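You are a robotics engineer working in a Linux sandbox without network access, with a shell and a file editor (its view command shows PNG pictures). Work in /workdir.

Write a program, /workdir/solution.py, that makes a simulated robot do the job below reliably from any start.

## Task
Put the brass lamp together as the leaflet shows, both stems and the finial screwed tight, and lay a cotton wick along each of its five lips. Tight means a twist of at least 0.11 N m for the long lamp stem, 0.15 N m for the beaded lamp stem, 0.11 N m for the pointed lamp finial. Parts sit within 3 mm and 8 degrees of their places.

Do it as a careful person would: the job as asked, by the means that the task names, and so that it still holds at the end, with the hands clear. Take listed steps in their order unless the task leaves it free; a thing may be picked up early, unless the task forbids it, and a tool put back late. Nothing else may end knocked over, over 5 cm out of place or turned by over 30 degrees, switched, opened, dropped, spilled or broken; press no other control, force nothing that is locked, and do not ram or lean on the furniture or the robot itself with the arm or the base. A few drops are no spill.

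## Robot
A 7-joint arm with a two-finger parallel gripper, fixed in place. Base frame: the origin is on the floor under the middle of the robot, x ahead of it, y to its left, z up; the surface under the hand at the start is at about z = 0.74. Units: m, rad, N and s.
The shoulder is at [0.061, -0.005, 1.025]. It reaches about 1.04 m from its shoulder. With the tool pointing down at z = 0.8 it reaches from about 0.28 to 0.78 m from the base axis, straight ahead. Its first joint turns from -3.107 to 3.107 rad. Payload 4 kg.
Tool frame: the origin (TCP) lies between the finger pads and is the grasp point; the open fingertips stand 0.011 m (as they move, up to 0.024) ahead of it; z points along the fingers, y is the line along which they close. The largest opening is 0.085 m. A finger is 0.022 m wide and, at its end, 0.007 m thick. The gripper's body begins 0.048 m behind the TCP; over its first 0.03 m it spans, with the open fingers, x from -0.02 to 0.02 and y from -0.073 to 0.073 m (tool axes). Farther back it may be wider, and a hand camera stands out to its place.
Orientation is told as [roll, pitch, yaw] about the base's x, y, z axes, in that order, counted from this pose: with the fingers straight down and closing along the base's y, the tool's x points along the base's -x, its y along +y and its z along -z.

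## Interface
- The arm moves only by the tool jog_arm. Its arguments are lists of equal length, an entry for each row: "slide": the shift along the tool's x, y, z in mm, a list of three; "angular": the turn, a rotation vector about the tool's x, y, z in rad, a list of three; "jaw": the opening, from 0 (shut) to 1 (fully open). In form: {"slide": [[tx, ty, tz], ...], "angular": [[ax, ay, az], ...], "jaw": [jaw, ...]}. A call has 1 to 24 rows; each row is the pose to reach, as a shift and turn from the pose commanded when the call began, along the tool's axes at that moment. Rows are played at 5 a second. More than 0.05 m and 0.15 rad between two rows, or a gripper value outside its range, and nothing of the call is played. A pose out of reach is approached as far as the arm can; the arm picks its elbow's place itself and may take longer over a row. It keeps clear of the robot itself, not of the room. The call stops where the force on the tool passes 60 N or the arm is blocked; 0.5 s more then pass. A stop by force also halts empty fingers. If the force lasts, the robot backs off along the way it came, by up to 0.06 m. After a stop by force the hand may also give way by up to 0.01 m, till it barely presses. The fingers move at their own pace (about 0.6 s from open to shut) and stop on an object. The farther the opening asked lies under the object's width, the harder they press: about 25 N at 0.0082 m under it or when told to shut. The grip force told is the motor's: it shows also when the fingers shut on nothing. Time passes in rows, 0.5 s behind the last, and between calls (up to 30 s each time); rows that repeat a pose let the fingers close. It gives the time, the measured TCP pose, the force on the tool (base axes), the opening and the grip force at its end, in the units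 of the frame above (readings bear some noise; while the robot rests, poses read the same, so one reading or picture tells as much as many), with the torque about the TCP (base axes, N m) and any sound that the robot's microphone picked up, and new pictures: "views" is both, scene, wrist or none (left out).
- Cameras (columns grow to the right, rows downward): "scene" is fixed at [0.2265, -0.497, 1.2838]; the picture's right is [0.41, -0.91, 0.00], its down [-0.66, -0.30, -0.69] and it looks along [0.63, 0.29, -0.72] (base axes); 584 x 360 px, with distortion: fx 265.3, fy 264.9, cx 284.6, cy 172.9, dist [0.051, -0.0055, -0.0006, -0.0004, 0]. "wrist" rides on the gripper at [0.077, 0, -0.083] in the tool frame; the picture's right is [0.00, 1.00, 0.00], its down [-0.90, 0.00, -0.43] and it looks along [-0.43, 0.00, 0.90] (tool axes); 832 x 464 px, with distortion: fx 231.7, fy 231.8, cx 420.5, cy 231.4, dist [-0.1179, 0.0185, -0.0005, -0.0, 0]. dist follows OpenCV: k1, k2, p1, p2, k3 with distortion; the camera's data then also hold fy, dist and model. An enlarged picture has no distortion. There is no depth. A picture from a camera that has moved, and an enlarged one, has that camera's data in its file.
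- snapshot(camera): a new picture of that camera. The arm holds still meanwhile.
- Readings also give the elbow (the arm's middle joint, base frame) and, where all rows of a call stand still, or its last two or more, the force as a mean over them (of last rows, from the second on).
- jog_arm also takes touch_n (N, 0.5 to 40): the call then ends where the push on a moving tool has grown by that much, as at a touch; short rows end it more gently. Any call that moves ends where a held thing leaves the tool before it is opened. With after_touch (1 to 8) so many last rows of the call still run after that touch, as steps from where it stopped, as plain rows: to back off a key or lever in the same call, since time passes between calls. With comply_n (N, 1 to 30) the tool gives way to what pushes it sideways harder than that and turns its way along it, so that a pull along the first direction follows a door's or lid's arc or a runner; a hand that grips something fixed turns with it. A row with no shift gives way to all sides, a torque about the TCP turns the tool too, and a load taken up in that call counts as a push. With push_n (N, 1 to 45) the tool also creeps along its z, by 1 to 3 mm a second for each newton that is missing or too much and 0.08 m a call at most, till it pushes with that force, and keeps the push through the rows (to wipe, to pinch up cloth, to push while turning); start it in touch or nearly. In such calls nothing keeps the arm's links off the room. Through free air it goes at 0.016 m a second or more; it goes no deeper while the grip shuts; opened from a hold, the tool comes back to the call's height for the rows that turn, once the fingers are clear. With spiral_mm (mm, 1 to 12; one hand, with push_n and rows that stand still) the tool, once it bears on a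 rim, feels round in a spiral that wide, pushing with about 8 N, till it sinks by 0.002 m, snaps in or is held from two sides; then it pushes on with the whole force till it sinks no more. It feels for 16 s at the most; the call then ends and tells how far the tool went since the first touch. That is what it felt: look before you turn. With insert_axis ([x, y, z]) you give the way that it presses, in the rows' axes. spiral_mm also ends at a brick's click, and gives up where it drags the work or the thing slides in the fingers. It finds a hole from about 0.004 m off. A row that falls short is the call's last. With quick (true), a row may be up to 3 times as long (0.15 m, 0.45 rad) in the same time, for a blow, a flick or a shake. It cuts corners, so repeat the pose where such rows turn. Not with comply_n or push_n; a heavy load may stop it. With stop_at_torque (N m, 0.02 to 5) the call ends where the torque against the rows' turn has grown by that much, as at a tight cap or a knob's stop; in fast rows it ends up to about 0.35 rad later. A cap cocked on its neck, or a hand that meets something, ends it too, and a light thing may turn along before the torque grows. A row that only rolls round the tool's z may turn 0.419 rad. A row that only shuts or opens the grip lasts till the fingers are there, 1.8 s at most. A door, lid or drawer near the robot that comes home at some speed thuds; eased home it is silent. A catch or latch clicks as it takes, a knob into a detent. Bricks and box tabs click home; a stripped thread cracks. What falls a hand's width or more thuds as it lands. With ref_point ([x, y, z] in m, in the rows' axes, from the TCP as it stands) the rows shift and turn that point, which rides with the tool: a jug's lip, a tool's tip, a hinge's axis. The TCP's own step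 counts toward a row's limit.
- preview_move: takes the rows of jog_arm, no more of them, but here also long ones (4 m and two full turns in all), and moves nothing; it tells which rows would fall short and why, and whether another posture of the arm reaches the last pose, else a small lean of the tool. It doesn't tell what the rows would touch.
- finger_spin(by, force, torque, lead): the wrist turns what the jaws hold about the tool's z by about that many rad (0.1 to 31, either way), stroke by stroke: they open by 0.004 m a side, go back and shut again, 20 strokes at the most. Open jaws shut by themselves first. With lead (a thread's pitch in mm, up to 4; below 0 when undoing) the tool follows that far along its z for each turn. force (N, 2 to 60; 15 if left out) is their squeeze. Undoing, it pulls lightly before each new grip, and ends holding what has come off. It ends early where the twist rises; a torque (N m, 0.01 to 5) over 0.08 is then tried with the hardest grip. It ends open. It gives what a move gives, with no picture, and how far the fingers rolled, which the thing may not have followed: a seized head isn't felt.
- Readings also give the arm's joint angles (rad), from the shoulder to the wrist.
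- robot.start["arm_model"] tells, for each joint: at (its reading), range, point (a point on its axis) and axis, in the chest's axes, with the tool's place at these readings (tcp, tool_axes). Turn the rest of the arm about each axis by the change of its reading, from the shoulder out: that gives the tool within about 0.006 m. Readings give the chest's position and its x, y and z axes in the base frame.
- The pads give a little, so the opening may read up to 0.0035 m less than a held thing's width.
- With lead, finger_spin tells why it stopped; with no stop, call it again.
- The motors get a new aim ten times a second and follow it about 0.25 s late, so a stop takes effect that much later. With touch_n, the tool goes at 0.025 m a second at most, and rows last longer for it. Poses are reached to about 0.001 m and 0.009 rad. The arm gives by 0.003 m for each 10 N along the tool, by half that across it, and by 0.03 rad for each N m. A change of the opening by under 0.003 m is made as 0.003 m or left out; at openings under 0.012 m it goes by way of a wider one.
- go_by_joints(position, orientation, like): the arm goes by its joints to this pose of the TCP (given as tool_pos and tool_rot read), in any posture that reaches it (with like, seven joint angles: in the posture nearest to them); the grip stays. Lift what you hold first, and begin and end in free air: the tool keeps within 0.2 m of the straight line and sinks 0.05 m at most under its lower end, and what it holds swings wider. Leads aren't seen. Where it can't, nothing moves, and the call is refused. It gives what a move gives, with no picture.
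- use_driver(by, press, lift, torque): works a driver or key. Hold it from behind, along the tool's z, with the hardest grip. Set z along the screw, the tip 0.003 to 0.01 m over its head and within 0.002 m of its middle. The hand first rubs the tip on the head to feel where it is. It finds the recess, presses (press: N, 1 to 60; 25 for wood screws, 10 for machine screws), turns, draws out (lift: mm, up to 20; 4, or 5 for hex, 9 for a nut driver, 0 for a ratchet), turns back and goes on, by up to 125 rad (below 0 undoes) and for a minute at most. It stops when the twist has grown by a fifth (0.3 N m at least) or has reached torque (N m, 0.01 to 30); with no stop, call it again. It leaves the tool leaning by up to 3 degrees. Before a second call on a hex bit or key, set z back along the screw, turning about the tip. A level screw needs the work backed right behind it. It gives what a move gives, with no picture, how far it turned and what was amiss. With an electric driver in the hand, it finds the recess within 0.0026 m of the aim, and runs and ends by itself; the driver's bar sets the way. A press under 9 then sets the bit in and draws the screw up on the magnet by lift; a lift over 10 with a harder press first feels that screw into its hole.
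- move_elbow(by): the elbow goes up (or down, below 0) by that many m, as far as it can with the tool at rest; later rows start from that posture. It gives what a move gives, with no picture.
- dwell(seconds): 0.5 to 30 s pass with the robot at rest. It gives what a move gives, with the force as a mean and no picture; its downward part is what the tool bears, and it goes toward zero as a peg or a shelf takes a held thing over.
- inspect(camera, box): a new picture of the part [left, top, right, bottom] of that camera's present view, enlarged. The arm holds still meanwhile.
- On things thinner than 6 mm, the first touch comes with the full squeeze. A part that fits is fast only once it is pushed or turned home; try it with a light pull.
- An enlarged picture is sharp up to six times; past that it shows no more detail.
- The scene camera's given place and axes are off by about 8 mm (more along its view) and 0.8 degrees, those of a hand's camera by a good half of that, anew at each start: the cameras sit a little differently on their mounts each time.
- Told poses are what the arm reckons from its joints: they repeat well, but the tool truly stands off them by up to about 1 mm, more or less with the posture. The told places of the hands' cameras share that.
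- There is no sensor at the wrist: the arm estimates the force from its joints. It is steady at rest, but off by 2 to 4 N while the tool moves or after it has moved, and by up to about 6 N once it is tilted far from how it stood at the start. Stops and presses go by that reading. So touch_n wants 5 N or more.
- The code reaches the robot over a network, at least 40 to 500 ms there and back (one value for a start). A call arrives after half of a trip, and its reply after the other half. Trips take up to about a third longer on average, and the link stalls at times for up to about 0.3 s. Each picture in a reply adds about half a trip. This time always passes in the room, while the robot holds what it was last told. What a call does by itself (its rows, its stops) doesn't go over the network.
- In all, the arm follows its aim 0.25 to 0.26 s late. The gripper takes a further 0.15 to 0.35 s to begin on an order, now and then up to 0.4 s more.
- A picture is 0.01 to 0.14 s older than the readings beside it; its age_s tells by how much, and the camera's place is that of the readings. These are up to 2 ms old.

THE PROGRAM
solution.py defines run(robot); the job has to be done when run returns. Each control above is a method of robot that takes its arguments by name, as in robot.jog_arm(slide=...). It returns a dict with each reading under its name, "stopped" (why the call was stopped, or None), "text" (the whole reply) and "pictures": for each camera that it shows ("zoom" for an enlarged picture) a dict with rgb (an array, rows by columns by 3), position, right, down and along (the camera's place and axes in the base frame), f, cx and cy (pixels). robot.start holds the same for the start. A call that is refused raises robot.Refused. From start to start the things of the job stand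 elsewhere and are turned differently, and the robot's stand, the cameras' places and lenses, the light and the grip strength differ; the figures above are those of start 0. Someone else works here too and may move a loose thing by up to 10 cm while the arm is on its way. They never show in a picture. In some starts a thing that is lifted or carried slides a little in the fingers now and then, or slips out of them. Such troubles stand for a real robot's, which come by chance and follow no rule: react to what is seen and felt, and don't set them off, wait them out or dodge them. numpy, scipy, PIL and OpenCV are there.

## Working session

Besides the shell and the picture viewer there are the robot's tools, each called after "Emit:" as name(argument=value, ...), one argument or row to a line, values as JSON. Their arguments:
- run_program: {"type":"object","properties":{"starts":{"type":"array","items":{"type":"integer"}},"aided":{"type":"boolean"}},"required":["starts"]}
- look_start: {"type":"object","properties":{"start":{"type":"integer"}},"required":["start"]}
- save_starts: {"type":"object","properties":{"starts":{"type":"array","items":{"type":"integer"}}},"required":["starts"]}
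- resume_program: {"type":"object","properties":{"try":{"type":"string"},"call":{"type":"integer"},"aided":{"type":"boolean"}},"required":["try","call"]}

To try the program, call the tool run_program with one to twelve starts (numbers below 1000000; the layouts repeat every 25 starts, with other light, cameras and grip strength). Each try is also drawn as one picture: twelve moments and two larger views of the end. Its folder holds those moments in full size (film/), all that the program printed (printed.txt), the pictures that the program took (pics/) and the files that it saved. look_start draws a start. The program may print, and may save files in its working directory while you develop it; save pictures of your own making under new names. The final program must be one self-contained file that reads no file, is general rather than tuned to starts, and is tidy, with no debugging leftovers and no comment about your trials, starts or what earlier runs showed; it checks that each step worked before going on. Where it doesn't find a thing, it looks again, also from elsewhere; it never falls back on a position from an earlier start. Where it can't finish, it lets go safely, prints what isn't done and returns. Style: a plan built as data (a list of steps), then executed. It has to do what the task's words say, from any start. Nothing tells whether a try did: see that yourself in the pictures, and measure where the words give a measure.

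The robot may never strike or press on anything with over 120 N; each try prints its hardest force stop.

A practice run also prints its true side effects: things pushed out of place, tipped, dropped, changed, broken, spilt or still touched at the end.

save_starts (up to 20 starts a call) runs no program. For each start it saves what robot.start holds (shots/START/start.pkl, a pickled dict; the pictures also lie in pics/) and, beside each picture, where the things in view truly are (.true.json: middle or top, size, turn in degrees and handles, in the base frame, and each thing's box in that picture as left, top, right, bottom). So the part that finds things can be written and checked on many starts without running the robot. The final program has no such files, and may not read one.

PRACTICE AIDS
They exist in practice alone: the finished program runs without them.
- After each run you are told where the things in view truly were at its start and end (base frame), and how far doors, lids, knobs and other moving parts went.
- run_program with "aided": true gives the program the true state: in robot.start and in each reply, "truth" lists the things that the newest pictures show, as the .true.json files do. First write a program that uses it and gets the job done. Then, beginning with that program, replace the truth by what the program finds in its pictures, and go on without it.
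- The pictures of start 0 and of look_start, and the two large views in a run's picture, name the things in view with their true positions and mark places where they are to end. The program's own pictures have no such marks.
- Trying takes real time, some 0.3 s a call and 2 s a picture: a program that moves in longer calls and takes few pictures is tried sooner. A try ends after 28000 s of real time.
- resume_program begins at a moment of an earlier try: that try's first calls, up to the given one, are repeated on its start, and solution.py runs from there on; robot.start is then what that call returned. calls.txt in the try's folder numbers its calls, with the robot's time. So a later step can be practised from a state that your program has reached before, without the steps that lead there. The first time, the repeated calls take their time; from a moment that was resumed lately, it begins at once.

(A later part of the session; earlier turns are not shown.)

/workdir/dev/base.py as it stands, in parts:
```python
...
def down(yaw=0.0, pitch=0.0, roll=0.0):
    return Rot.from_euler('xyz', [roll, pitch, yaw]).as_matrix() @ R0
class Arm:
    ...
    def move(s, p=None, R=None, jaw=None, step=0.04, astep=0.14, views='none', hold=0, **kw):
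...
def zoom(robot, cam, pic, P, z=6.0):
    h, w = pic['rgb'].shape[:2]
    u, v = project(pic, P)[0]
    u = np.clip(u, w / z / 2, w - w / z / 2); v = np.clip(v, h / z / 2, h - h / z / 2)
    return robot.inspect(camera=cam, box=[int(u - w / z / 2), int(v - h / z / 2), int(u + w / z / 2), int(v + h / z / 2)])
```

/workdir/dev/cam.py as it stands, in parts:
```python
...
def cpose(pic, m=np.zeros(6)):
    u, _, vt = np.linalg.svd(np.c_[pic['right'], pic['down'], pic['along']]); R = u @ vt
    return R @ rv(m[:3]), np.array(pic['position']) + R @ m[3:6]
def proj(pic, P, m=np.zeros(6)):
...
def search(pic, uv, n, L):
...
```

Emit:
resume_program(
  try="006_start0",
  call=11,
  aided=true,
)

```text
start 0: the program ran to its end; ended at 170 s after 31 calls; force stops 0; side effects: none; picture: runs/007_start0/film.png
truly, at the start (base frame, m): lamp foot middle [0.576, -0.059, 0.765], turned -86.0 degrees; lamp ring middle [0.524, 0.207, 0.752], turned 96.0 degrees; round drip dish middle [0.472, -0.22, 0.756], turned 71.0 degrees; star oil bowl middle [0.665, -0.225, 0.761], turned -90.0 degrees; cotton wick middle [0.513, -0.353, 0.76], turned -90.0 degrees; cotton wick middle [0.559, -0.353, 0.76], turned -90.0 degrees; cotton wick middle [0.605, -0.353, 0.76], turned -90.0 degrees; cotton wick middle [0.651, -0.353, 0.76], turned -90.0 degrees; cotton wick middle [0.697, -0.353, 0.76], turned -90.0 degrees; long lamp stem middle [0.655, 0.11, 0.79], turned 96.0 degrees; beaded lamp stem middle [0.644, 0.22, 0.798], turned 96.0 degrees; pointed lamp finial middle [0.536, 0.097, 0.777], turned 96.0 degrees; wick board middle [0.605, -0.275, 0.749], turned -90.0 degrees; lamp leaflet middle [0.865, -0.047, 0.873], turned -91.0 degrees; lamp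 stem tray middle [0.59, 0.158, 0.746], turned -84.0 degrees
truly, at the end (base frame, m): lamp foot middle [0.576, -0.059, 0.765], turned -86.0 degrees; lamp ring middle [0.524, 0.207, 0.752], turned 96.0 degrees; round drip dish middle [0.472, -0.22, 0.756], turned 71.0 degrees; star oil bowl middle [0.665, -0.225, 0.761], turned -90.0 degrees; cotton wick middle [0.513, -0.353, 0.76], turned -90.0 degrees; cotton wick middle [0.559, -0.353, 0.76], turned -90.0 degrees; cotton wick middle [0.605, -0.353, 0.76], turned -90.0 degrees; cotton wick middle [0.651, -0.353, 0.76], turned -90.0 degrees; cotton wick middle [0.697, -0.353, 0.76], turned -90.0 degrees; long lamp stem middle [0.576, -0.059, 0.828], turned 96.0 degrees; beaded lamp stem middle [0.644, 0.22, 0.798], turned 96.0 degrees; pointed lamp finial middle [0.536, 0.097, 0.777], turned 96.0 degrees; lamp stem tray middle [0.59, 0.158, 0.746], turned -84.0 degrees; wick board middle [0.605, -0.275, 0.749], turned -90.0 degrees; lamp leaflet middle [0.865, -0.047, 0.873], turned -91.0 degrees

turn [0.5758, -0.0593, 0.8396] 1.04 F [-0.48, 1.29, 0.77] T [-0.08, -0.01, 0.03] 0.0297 24.8 [-86.0, 97.0] None []
turn [0.5757, -0.0594, 0.8396] 1.021 F [0.24, 1.48, 0.6] T [-0.18, 0.16, 0.09] 0.0297 24.9 [-86.0, 96.0] None []
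turn [0.5756, -0.0596, 0.8396] 0.992 F [0.3, 1.0, 1.34] T [-0.23, 0.21, 0.02] 0.0297 25.1 [-86.0, 96.0] None []
turn [0.5756, -0.0594, 0.8396] 0.965 F [1.4, 0.78, 1.14] T [-0.14, 0.41, -0.09] 0.0291 24.5 [-86.0, 96.0] None []
turn [0.5758, -0.0592, 0.8396] 0.942 F [1.32, 2.19, 1.38] T [-0.26, 0.31, -0.01] 0.0291 24.8 [-86.0, 96.0] None []
turn [0.5759, -0.059, 0.8396] 0.915 F [0.79, 1.79, 0.31] T [-0.2, 0.07, 0.01] 0.0291 25.1 [-86.0, 96.0] None []
turn [0.5759, -0.059, 0.8397] 0.894 F [0.11, 0.96, 0.26] T [-0.13, 0.03, 0.23] 0.0288 24.9 [-86.0, 96.0] None []
turn [0.5761, -0.0588, 0.8397] 0.876 F [-0.58, 1.43, 0.44] T [-0.23, -0.01, 0.37] 0.0291 24.9 [-86.0, 96.0] None []
down [0.5761, -0.0588, 0.8397] 0.874 F [-2.9, 1.78, 7.97] T [-0.23, 0.04, 0.34] 0.0291 24.9 [-86.0, 96.0] None []
turn [0.5762, -0.0588, 0.8395] 0.852 F [-2.51, 2.92, 7.16] T [-0.37, -0.01, 0.4] 0.0291 24.5 [-86.0, 96.0] None []
turn [0.5761, -0.0588, 0.8394] 0.831 F [-0.89, 4.16, 6.13] T [-0.53, 0.0, 0.43] 0.0291 25.1 [-86.0, 96.0] None []
turn [0.5763, -0.0588, 0.8392] 0.797 F [-0.59, 3.89, 7.09] T [-0.61, 0.19, 0.38] 0.0297 25.0 [-86.0, 96.0] None []
turn [0.5758, -0.0591, 0.839] 0.771 F [-1.79, 3.81, 8.14] T [-0.44, 0.03, 0.38] 0.0297 24.8 [-86.0, 96.0] None []
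turn [0.5759, -0.0589, 0.8389] 0.745 F [-2.05, 3.82, 7.04] T [-0.34, 0.26, 0.39] 0.0297 24.3 [-86.0, 96.0] None []
turn [0.5756, -0.0592, 0.8388] 0.721 F [-2.72, 3.33, 6.17] T [-0.2, 0.11, 0.32] 0.0297 24.9 [-86.0, 96.0] None []
turn [0.5755, -0.0593, 0.8387] 0.693 F [-1.57, 2.92, 6.42] T [-0.24, 0.21, 0.3] 0.03 24.6 [-86.0, 96.0] None []
turn [0.5756, -0.0592, 0.8386] 0.668 F [-1.95, 2.55, 6.57] T [-0.13, 0.13, 0.17] 0.03 24.6 [-86.0, 96.0] None []
turn [0.5756, -0.0592, 0.8385] 0.644 F [-1.48, 2.7, 6.78] T [-0.14, 0.2, 0.05] 0.03 25.6 [-86.0, 96.0] None []
turn [0.5758, -0.0594, 0.8386] 0.618 F [-2.94, 1.54, 6.67] T [-0.05, -0.09, 0.15] 0.03 24.5 [-86.0, 96.0] None []
turn [0.5758, -0.0594, 0.8385] 0.59 F [-0.54, 1.75, 6.19] T [-0.28, 0.23, 0.06] 0.03 24.8 [-86.0, 96.0] None []
turn [0.5758, -0.0595, 0.8384] 0.571 F [-1.17, 1.89, 5.91] T [-0.2, 0.13, 0.19] 0.03 25.3 [-86.0, 96.0] None []
open [0.5757, -0.0594, 0.8385] 0.571 F [0.18, 1.89, 0.69] T [-0.22, 0.08, -0.06] 0.0513 0.1 [-86.0, 96.0] None []
```

```bash
cd /workdir; cut -c1-150 runs/007_start0/printed.txt | head -12
```

```text
open [0.5758, -0.0593, 0.8397] 1.209 F [-2.58, 2.15, -0.4] T [-0.28, -0.19, -0.05] 0.0453 0.2 [-86.0, 106.0] None []
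shut [0.5758, -0.0593, 0.8397] 1.209 F [-2.45, 2.09, -0.25] T [-0.26, -0.16, -0.05] 0.0297 24.7 [-86.0, 106.0] None []
turn [0.5758, -0.0593, 0.8397] 1.19 F [-2.57, 2.29, 0.09] T [-0.36, -0.17, 0.12] 0.0297 25.1 [-86.0, 105.0] None []
turn [0.5758, -0.0593, 0.8397] 1.165 F [-1.62, 1.59, 0.29] T [-0.2, 0.0, 0.14] 0.0297 24.9 [-86.0, 104.0] None []
turn [0.5758, -0.0593, 0.8397] 1.142 F [-2.31, 2.63, 0.25] T [-0.32, -0.13, 0.12] 0.0297 24.6 [-86.0, 102.0] None []
turn [0.5758, -0.0593, 0.8397] 1.117 F [-1.44, 1.84, -0.75] T [-0.18, -0.11, 0.07] 0.0297 24.9 [-86.0, 101.0] None []
turn [0.5758, -0.0593, 0.8397] 1.087 F [-1.35, 1.19, 0.34] T [-0.15, -0.14, 0.04] 0.0297 25.2 [-86.0, 99.0] None []
turn [0.5758, -0.0593, 0.8397] 1.066 F [-1.11, 0.9, 0.96] T [-0.07, -0.07, 0.07] 0.0297 24.2 [-86.0, 98.0] None []
turn [0.5758, -0.0593, 0.8396] 1.04 F [-0.48, 1.29, 0.77] T [-0.08, -0.01, 0.03] 0.0297 24.8 [-86.0, 97.0] None []
turn [0.5757, -0.0594, 0.8396] 1.021 F [0.24, 1.48, 0.6] T [-0.18, 0.16, 0.09] 0.0297 24.9 [-86.0, 96.0] None []
turn [0.5756, -0.0596, 0.8396] 0.992 F [0.3, 1.0, 1.34] T [-0.23, 0.21, 0.02] 0.0297 25.1 [-86.0, 96.0] None []
turn [0.5756, -0.0594, 0.8396] 0.965 F [1.4, 0.78, 1.14] T [-0.14, 0.41, -0.09] 0.0291 24.5 [-86.0, 96.0] None []
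```

```bash
cd /workdir
cat dev/base.py > solution.py; cat >> solution.py <<'EOF'
def line(tag, r):
    s = robot_.snapshot(camera='scene')
    tr = [(x['centre'], x['yaw']) for x in s.get('truth', []) if x['name'] in ('lamp foot', 'long lamp stem')]
    print(tag, r['t'], r['tool_pos'], r['tool_rot'][2], 'T', r['torque'], tr, r['text'].split('chest axes')[-1].split('\n')[1:], {k: v for k, v in r.items() if k in ('stopped', 'fingers rolled', 'strokes', 'sound')})
def run(robot):
    global robot_
    robot_ = robot
    for by, tq in ((12, 0.25), (3, 0.25), (3, 0.35), (3, 0.5), (3, 0.8), (3, 1.5)):
        r = robot.finger_spin(by=by, force=15, torque=tq, lead=1.25)
        line(tq, r)
    print(r['text'])
EOF
```

```text
(no output)
```

Emit:
resume_program(
  try="006_start0",
  call=9,
  aided=true,
)

```text
start 0: the program ran to its end; ended at 216 s after 12 calls; force stops 0; side effects: none; picture: runs/008_start0/film.png
truly, at the start (base frame, m): lamp foot middle [0.576, -0.059, 0.765], turned -86.0 degrees; lamp ring middle [0.524, 0.207, 0.752], turned 96.0 degrees; round drip dish middle [0.472, -0.22, 0.756], turned 71.0 degrees; star oil bowl middle [0.665, -0.225, 0.761], turned -90.0 degrees; cotton wick middle [0.513, -0.353, 0.76], turned -90.0 degrees; cotton wick middle [0.559, -0.353, 0.76], turned -90.0 degrees; cotton wick middle [0.605, -0.353, 0.76], turned -90.0 degrees; cotton wick middle [0.651, -0.353, 0.76], turned -90.0 degrees; cotton wick middle [0.697, -0.353, 0.76], turned -90.0 degrees; long lamp stem middle [0.655, 0.11, 0.79], turned 96.0 degrees; beaded lamp stem middle [0.644, 0.22, 0.798], turned 96.0 degrees; pointed lamp finial middle [0.536, 0.097, 0.777], turned 96.0 degrees; wick board middle [0.605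, -0.275, 0.749], turned -90.0 degrees; lamp leaflet middle [0.865, -0.047, 0.873], turned -91.0 degrees; lamp stem tray middle [0.59, 0.158, 0.746], turned -84.0 degrees
truly, at the end (base frame, m): lamp foot middle [0.576, -0.059, 0.765], turned -88.0 degrees; lamp ring middle [0.524, 0.207, 0.752], turned 96.0 degrees; round drip dish middle [0.472, -0.22, 0.756], turned 71.0 degrees; star oil bowl middle [0.665, -0.225, 0.761], turned -90.0 degrees; cotton wick middle [0.513, -0.353, 0.76], turned -90.0 degrees; cotton wick middle [0.559, -0.353, 0.76], turned -90.0 degrees; cotton wick middle [0.605, -0.353, 0.76], turned -90.0 degrees; cotton wick middle [0.651, -0.353, 0.76], turned -90.0 degrees; cotton wick middle [0.697, -0.353, 0.76], turned -90.0 degrees; long lamp stem middle [0.576, -0.059, 0.828], turned 94.0 degrees; beaded lamp stem middle [0.644, 0.22, 0.798], turned 96.0 degrees; pointed lamp finial middle [0.536, 0.097, 0.777], turned 96.0 degrees; lamp stem tray middle [0.59, 0.158, 0.746], turned -84.0 degrees; wick board middle [0.605, -0.275, 0.749], turned -90.0 degrees; lamp leaflet middle [0.865, -0.047, 0.873], turned -91.0 degrees
0.25 118.2 [0.576, -0.0588, 0.84] 0.869 T [-0.31, -0.18, -0.13] [([0.576, -0.059, 0.765], -86.0), ([0.576, -0.059, 0.828], 96.0)] ['fingers rolled: 6.65', 'strokes: 4', 'stopped: the twist at the wrist rose to the torque asked for'] {'stopped': 'the twist at the wrist rose to the torque asked for', 'fingers rolled': 6.65, 'strokes': 4}
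0.25 130.0 [0.5764, -0.0587, 0.8399] 0.855 T [-0.23, -0.06, 0.0] [([0.576, -0.059, 0.765], -86.0), ([0.576, -0.059, 0.828], 96.0)] ['fingers rolled: 0.017', 'strokes: 2', 'stopped: the twist at the wrist rose to the torque asked for'] {'stopped': 'the twist at the wrist rose to the torque asked for', 'fingers rolled': 0.017, 'strokes': 2}
0.35 142.2 [0.5765, -0.0587, 0.84] 0.805 T [-0.17, -0.33, -0.09] [([0.576, -0.059, 0.765], -86.0), ([0.576, -0.059, 0.828], 97.0)] ['fingers rolled: 0.035', 'strokes: 2', 'stopped: the twist at the wrist rose to the torque asked for'] {'stopped': 'the twist at the wrist rose to the torque asked for', 'fingers rolled': 0.035, 'strokes': 2}
0.5 163.1 [0.5761, -0.0589, 0.8423] -0.089 T [-0.07, 0.11, -0.18] [([0.576, -0.059, 0.765], -87.0), ([0.576, -0.059, 0.828], 95.0)] ['fingers rolled: 3.002', 'strokes: 2'] {'stopped': None, 'fingers rolled': 3.002, 'strokes': 2}
0.8 190.3 [0.5754, -0.0583, 0.8432] 0.051 T [-0.16, 0.2, -0.15] [([0.576, -0.059, 0.765], -87.0), ([0.576, -0.059, 0.828], 95.0)] ['fingers rolled: 3.002', 'strokes: 3'] {'stopped': None, 'fingers rolled': 3.002, 'strokes': 3}
1.5 215.2 [0.5762, -0.0592, 0.8434] 0.202 T [-0.19, 0.05, -0.11] [([0.576, -0.059, 0.765], -88.0), ([0.576, -0.059, 0.828], 94.0)] ['fingers rolled: 3.002', 'strokes: 3'] {'stopped': None, 'fingers rolled': 3.002, 'strokes': 3}
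t: 215.2
tool_pos: [0.5762, -0.0592, 0.8434]
tool_rot: [-0.004, -0.005, 0.202]
wrist_force: [-0.5, 1.9, 0.1]
mean force: [-0.65, 1.52, 0.41]
torque: [-0.19, 0.05, -0.11]
width: 0.0444
gripper_force: 0.0
joint angles: [0.312, 0.789, 0.738, 1.557, -0.593, 1.025, -2.347]
elbow: [0.3489, 0.0861, 1.3181]
chest position: [0.0001, -0.0001, 1.0248]
chest axes: [[1.0, 0.0, 0.0], [0.0, 1.0, 0.0], [0.0, 0.0, 1.0]]
fingers rolled: 3.002
strokes: 3
```

```bash
cd /workdir; cut -c1-400 runs/008_start0/printed.txt | head -6
```

```text
0.25 118.2 [0.576, -0.0588, 0.84] 0.869 T [-0.31, -0.18, -0.13] [([0.576, -0.059, 0.765], -86.0), ([0.576, -0.059, 0.828], 96.0)] ['fingers rolled: 6.65', 'strokes: 4', 'stopped: the twist at the wrist rose to the torque asked for'] {'stopped': 'the twist at the wrist rose to the torque asked for', 'fingers rolled': 6.65, 'strokes': 4}
0.25 130.0 [0.5764, -0.0587, 0.8399] 0.855 T [-0.23, -0.06, 0.0] [([0.576, -0.059, 0.765], -86.0), ([0.576, -0.059, 0.828], 96.0)] ['fingers rolled: 0.017', 'strokes: 2', 'stopped: the twist at the wrist rose to the torque asked for'] {'stopped': 'the twist at the wrist rose to the torque asked for', 'fingers rolled': 0.017, 'strokes': 2}
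0.35 142.2 [0.5765, -0.0587, 0.84] 0.805 T [-0.17, -0.33, -0.09] [([0.576, -0.059, 0.765], -86.0), ([0.576, -0.059, 0.828], 97.0)] ['fingers rolled: 0.035', 'strokes: 2', 'stopped: the twist at the wrist rose to the torque asked for'] {'stopped': 'the twist at the wrist rose to the torque asked for', 'fingers rolled': 0.035, 'strokes': 2}
0.5 163.1 [0.5761, -0.0589, 0.8423] -0.089 T [-0.07, 0.11, -0.18] [([0.576, -0.059, 0.765], -87.0), ([0.576, -0.059, 0.828], 95.0)] ['fingers rolled: 3.002', 'strokes: 2'] {'stopped': None, 'fingers rolled': 3.002, 'strokes': 2}
0.8 190.3 [0.5754, -0.0583, 0.8432] 0.051 T [-0.16, 0.2, -0.15] [([0.576, -0.059, 0.765], -87.0), ([0.576, -0.059, 0.828], 95.0)] ['fingers rolled: 3.002', 'strokes: 3'] {'stopped': None, 'fingers rolled': 3.002, 'strokes': 3}
1.5 215.2 [0.5762, -0.0592, 0.8434] 0.202 T [-0.19, 0.05, -0.11] [([0.576, -0.059, 0.765], -88.0), ([0.576, -0.059, 0.828], 94.0)] ['fingers rolled: 3.002', 'strokes: 3'] {'stopped': None, 'fingers rolled': 3.002, 'strokes': 3}
```

```bash
cd /workdir
cat > /tmp/v.py <<'EOF'
import sys; sys.path.insert(0,'dev')
from cam import *
import pickle
np.set_printoptions(suppress=True, precision=3, linewidth=160)
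log = pickle.load(open('runs/005_start0/log.pkl','rb'))
pics=[e['zooms']['lamp foot'] for e in log[:13]]+[log[19]['zooms']['lamp foot']]
ang=np.linspace(0,2*np.pi,120,endpoint=False)
def pts(x,k,a): 
    r,z=x[9+2*k],x[10+2*k]
    return x[6:9]+np.c_[r*np.cos(a),r*np.sin(a),np.full(len(a),z)]
def fit(pics,x,free,Ls=(8,5,3,2,2)):
    for L in Ls:
        obs=[]
        for p in pics:
            R,C=cpose(p,x[:6]); az=np.arctan2(C[1]-x[7],C[0]-x[6])
            for k in range(3):
                P=pts(x,k,ang); uv=proj(p,P,x[:6]); t=proj(p,pts(x,k,ang+0.01),x[:6])-uv; t/=np.linalg.norm(t,axis=1)[:,None]; n=np.c_[t[:,1],-t[:,0]]
                d,g=search(p,uv,n,L)
                v=C-P; rad=np.c_[np.cos(ang),np.sin(ang)]; facing=np.sum(v[:,:2]*rad,1)/v[:,2]
                ok=(g>3)&(uv[:,0]>5)&(uv[:,0]<826)&(uv[:,1]>5)&(uv[:,1]<455)
                if k==0: ok&=(facing<-0.03)&(facing>-0.7)
                if k==1: ok&=facing>0.05
                obs.append((p,k,ang[ok],uv[ok]+n[ok]*d[ok,None],n[ok]))
        def res(y):
            xx=x.copy(); xx[free]=y
            return np.concatenate([np.sum((proj(p,pts(xx,k,a),xx[:6])-q)*n,1) for p,k,a,q,n in obs if len(a)])
        s=least_squares(res,x[free],loss='cauchy',f_scale=L/5,x_scale=0.001); x=x.copy(); x[free]=s.x
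    e=res(s.x); print('med',np.median(abs(e)).round(3),len(e),'rot',np.degrees(x[:3]),'t',x[3:6]*1000,'foot',x[6:9]*1000,'circ',x[9:]*1000)
    return x,obs
x=np.r_[np.radians([-0.42,0.1,-0.1]),0.0016,-0.0025,0.001,0.576,-0.059,0.74, 0.064,0.004, 0.064,0.0,0.0195,0.042]
free=[0,1,2,3,4,5,6,7,8,9,10,11,13,14]
x,obs=fit(pics,x,free)
np.save('/tmp/x0.npy',x)
fit(pics[:6],x,[0,1,2,3,4,6,7,8],(2,2)); fit(pics[:6]+pics[10:13],x,[0,1,2,3,4,6,7,8],(2,2)); fit(pics[:10],x,[0,1,2,3,4,5,6,7,8],(2,2))
for p in pics:
    y,_=fit([p],x,[6,7,8],(2,2))
ims=[]
for p in (pics[0],pics[13]):
    im=cv2.resize(p['rgb'],None,fx=1,fy=1)
    for pp,k,a,q,n in obs:
        if pp is p:
            for u in q: cv2.circle(im,(int(round(u[0])),int(round(u[1]))),1,[(255,0,0),(0,0,255),(0,255,255)][k],-1)
    ims.append(im[:455][::-1,::-1])
cv2.imwrite('/tmp/a.png',np.hstack(ims)[:,:,::-1])
EOF
python3 /tmp/v.py | cut -c1-175
```

```text
med 0.301 2938 rot [-0.266  0.072  0.018] t [ 1.491 -2.2    1.91 ] foot [577.016 -59.693 739.253] circ [63.525  5.321 62.467  0.    19.57  41.855]
med 0.203 1256 rot [-0.196  2.585 -5.496] t [-6.19  -1.693  1.91 ] foot [577.068 -59.746 739.369] circ [63.525  5.321 62.467  0.    19.57  41.855]
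med 0.229 1970 rot [-0.272  0.078 -0.009] t [ 1.48  -2.252  1.91 ] foot [577.001 -59.683 739.151] circ [63.525  5.321 62.467  0.    19.57  41.855]
med 0.276 2104 rot [-0.301 -0.193  0.366] t [ 2.519 -2.394  2.068] foot [577.017 -59.747 739.312] circ [63.525  5.321 62.467  0.    19.57  41.855]
med 0.092 216 rot [-0.266  0.072  0.018] t [ 1.491 -2.2    1.91 ] foot [576.995 -59.86  739.429] circ [63.525  5.321 62.467  0.    19.57  41.855]
med 0.112 214 rot [-0.266  0.072  0.018] t [ 1.491 -2.2    1.91 ] foot [576.84  -59.599 739.241] circ [63.525  5.321 62.467  0.    19.57  41.855]
med 0.183 216 rot [-0.266  0.072  0.018] t [ 1.491 -2.2    1.91 ] foot [577.293 -59.618 739.19 ] circ [63.525  5.321 62.467  0.    19.57  41.855]
med 0.204 216 rot [-0.266  0.072  0.018] t [ 1.491 -2.2    1.91 ] foot [577.091 -59.74  739.384] circ [63.525  5.321 62.467  0.    19.57  41.855]
med 0.156 196 rot [-0.266  0.072  0.018] t [ 1.491 -2.2    1.91 ] foot [576.863 -59.638 739.277] circ [63.525  5.321 62.467  0.    19.57  41.855]
med 0.094 216 rot [-0.266  0.072  0.018] t [ 1.491 -2.2    1.91 ] foot [577.176 -59.712 739.19 ] circ [63.525  5.321 62.467  0.    19.57  41.855]
med 0.146 209 rot [-0.266  0.072  0.018] t [ 1.491 -2.2    1.91 ] foot [577.458 -60.413 738.881] circ [63.525  5.321 62.467  0.    19.57  41.855]
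med 0.229 210 rot [-0.266  0.072  0.018] t [ 1.491 -2.2    1.91 ] foot [576.674 -59.651 739.353] circ [63.525  5.321 62.467  0.    19.57  41.855]
med 0.163 236 rot [-0.266  0.072  0.018] t [ 1.491 -2.2    1.91 ] foot [577.258 -59.91  739.403] circ [63.525  5.321 62.467  0.    19.57  41.855]
med 0.2 180 rot [-0.266  0.072  0.018] t [ 1.491 -2.2    1.91 ] foot [576.743 -59.222 739.167] circ [63.525  5.321 62.467  0.    19.57  41.855]
med 0.127 228 rot [-0.266  0.072  0.018] t [ 1.491 -2.2    1.91 ] foot [577.018 -59.603 739.083] circ [63.525  5.321 62.467  0.    19.57  41.855]
med 0.196 233 rot [-0.266  0.072  0.018] t [ 1.491 -2.2    1.91 ] foot [577.001 -59.964 738.564] circ [63.525  5.321 62.467  0.    19.57  41.855]
med 0.251 233 rot [-0.266  0.072  0.018] t [ 1.491 -2.2    1.91 ] foot [576.796 -59.985 739.582] circ [63.525  5.321 62.467  0.    19.57  41.855]
med 0.385 149 rot [-0.266  0.072  0.018] t [ 1.491 -2.2    1.91 ] foot [576.241 -58.174 739.902] circ [63.525  5.321 62.467  0.    19.57  41.855]
```

View /tmp/a.png

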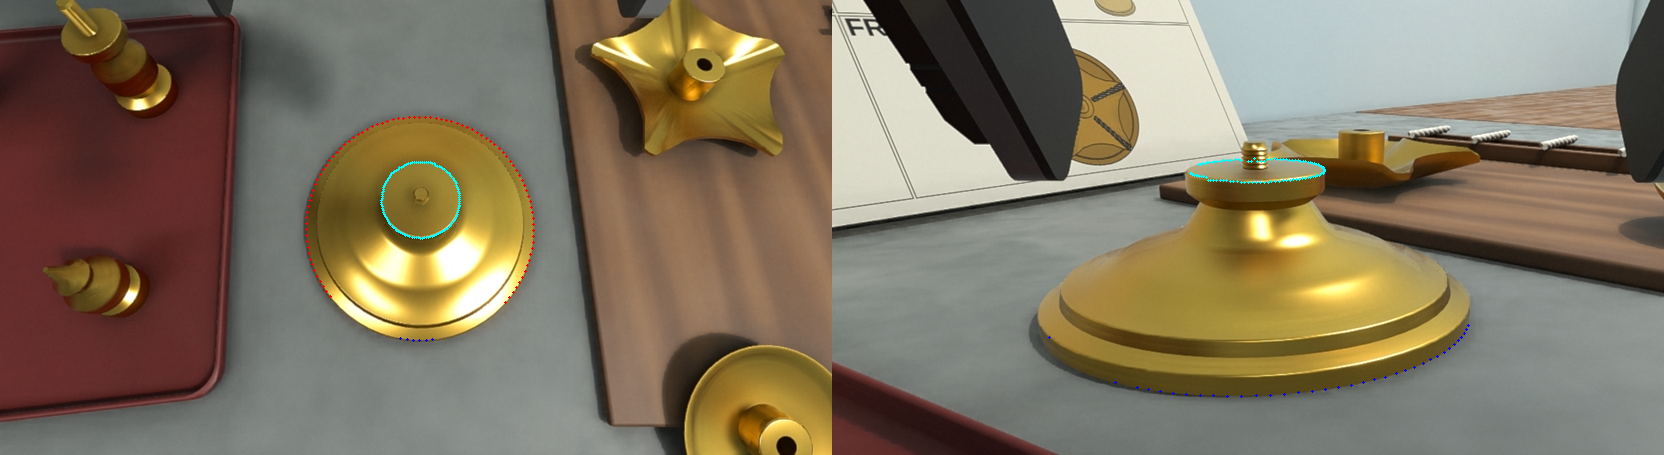

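```bash
cd /workdir; cat dev/base.py > solution.py; cat >> solution.py <<'EOF'
def run(robot):
    a = Arm(robot)
    T = {t['name']: t for t in robot.start['truth']}
    log = []
    def shot(p, R, names):
        r = a.move(p, R, views='wrist', hold=2)
        if r['stopped']: print(r['text'])
        pic = r['pictures']['wrist']
        T.update({t['name']: t for t in r['truth']})
        e = {'r': {k: v for k, v in r.items() if k != 'pictures'}, 'pic': pic, 'zooms': {}}
        for n, zz in names:
            e['zooms'][n] = zoom(robot, 'wrist', pic, np.array(T[n]['centre']), zz)['pictures']['zoom']
        log.append(e)
    shot([0.55, -0.05, 1.05], down(0), [])
    c = np.array(T['lamp foot']['centre'])
    F = [('lamp foot', 2.5)]
    shot([c[0], c[1] + 0.12, 0.97], down(0), F)
    shot([c[0], c[1] - 0.12, 0.97], down(0), F)
    for yaw in (-1.2, 0, 1.2, 2.4): shot([c[0], c[1], 0.9], down(yaw), F)
    shot([c[0], c[1]+0.08, 0.9], down(0, 0, -0.4), F)
    shot([c[0], c[1]-0.08, 0.9], down(0, 0, 0.4), F)
    shot([c[0]+0.03, c[1], 0.86], down(0), [('lamp foot', 2)])
    shot([c[0]-0.08, c[1], 0.86], down(0), [('lamp foot', 2.5)])
    for n, z in (('star oil bowl', 2.2), ('round drip dish', 3)):
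        c = np.array(T[n]['centre'])
        for yaw, d, h in ((0, 0.07, 0.85), (0, 0, 0.84), (0, -0.04, 0.81), (-0.9, 0.0, 0.83), (0.9, -0.03, 0.82), (1.6, 0.04, 0.84), (1.6, -0.05, 0.80)):
            shot([c[0] + d * np.cos(yaw), c[1] + d * np.sin(yaw), h], down(yaw), [(n, z)])
        a.move([c[0], c[1], 0.92], down(0))
    for n, z, h in (('lamp ring', 4, 0.0), ('pointed lamp finial', 4, 0.0), ('long lamp stem', 3, 0.02), ('beaded lamp stem', 3, 0.04)):
        c = np.array(T[n]['centre'])
        a.move([c[0], c[1], 0.92], down(0))
        for yaw, d, hh in ((0, 0.03, 0.86), (0, -0.03, 0.85), (-0.9, 0.0, 0.85), (0.9, -0.02, 0.85)):
            shot([c[0] + d * np.cos(yaw), c[1] + d * np.sin(yaw), hh + h], down(yaw), [(n, z)])
        a.move([c[0], c[1], 0.92], down(0))
    pickle.dump(log, open('log.pkl', 'wb'))
EOF
```

```text
(no output)
```

Emit:
run_program(
  starts=[1],
  aided=true,
)

```text
start 1: the program ran to its end; ended at 145 s after 91 calls; force stops 0; side effects: none; picture: runs/009_start1/film.png
truly, at the start (base frame, m): lamp foot middle [0.57, -0.108, 0.765], turned -178.0 degrees; lamp ring middle [0.619, 0.198, 0.752], turned 87.0 degrees; round drip dish middle [0.542, -0.276, 0.757], turned -18.0 degrees; star oil bowl middle [0.706, -0.274, 0.761], turned -89.0 degrees; cotton wick middle [0.555, -0.403, 0.76], turned -89.0 degrees; cotton wick middle [0.601, -0.403, 0.76], turned -89.0 degrees; cotton wick middle [0.647, -0.402, 0.76], turned -89.0 degrees; cotton wick middle [0.693, -0.402, 0.76], turned -89.0 degrees; cotton wick middle [0.739, -0.401, 0.76], turned -89.0 degrees; long lamp stem middle [0.734, 0.083, 0.79], turned 87.0 degrees; beaded lamp stem middle [0.739, 0.192, 0.798], turned 87.0 degrees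; pointed lamp finial middle [0.614, 0.088, 0.777], turned 87.0 degrees; lamp stem tray middle [0.677, 0.14, 0.746], turned -93.0 degrees; blue napkin middle [0.642, 0.369, 0.754], its own corners [[0.664, 0.4, 0.741], [0.718, 0.348, 0.742], [0.69, 0.317, 0.749], [0.55, 0.452, 0.741]], 33% lying open
truly, at the end (base frame, m): lamp foot middle [0.57, -0.108, 0.765], turned -178.0 degrees; lamp ring middle [0.619, 0.198, 0.752], turned 87.0 degrees; round drip dish middle [0.542, -0.276, 0.757], turned -18.0 degrees; star oil bowl middle [0.706, -0.274, 0.761], turned -89.0 degrees; cotton wick middle [0.555, -0.403, 0.76], turned -89.0 degrees; cotton wick middle [0.601, -0.403, 0.76], turned -89.0 degrees; cotton wick middle [0.647, -0.402, 0.76], turned -89.0 degrees; cotton wick middle [0.693, -0.402, 0.76], turned -89.0 degrees; cotton wick middle [0.739, -0.401, 0.76], turned -89.0 degrees; long lamp stem middle [0.734, 0.083, 0.79], turned 87.0 degrees; beaded lamp stem middle [0.739, 0.192, 0.798], turned 87.0 degrees; pointed lamp finial middle [0.614, 0.088, 0.777], turned 87.0 degrees; wick board middle [0.647, -0.324, 0.749], turned -89.0 degrees; lamp leaflet middle [0.926, -0.073, 0.873], turned -91.0 degrees
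```

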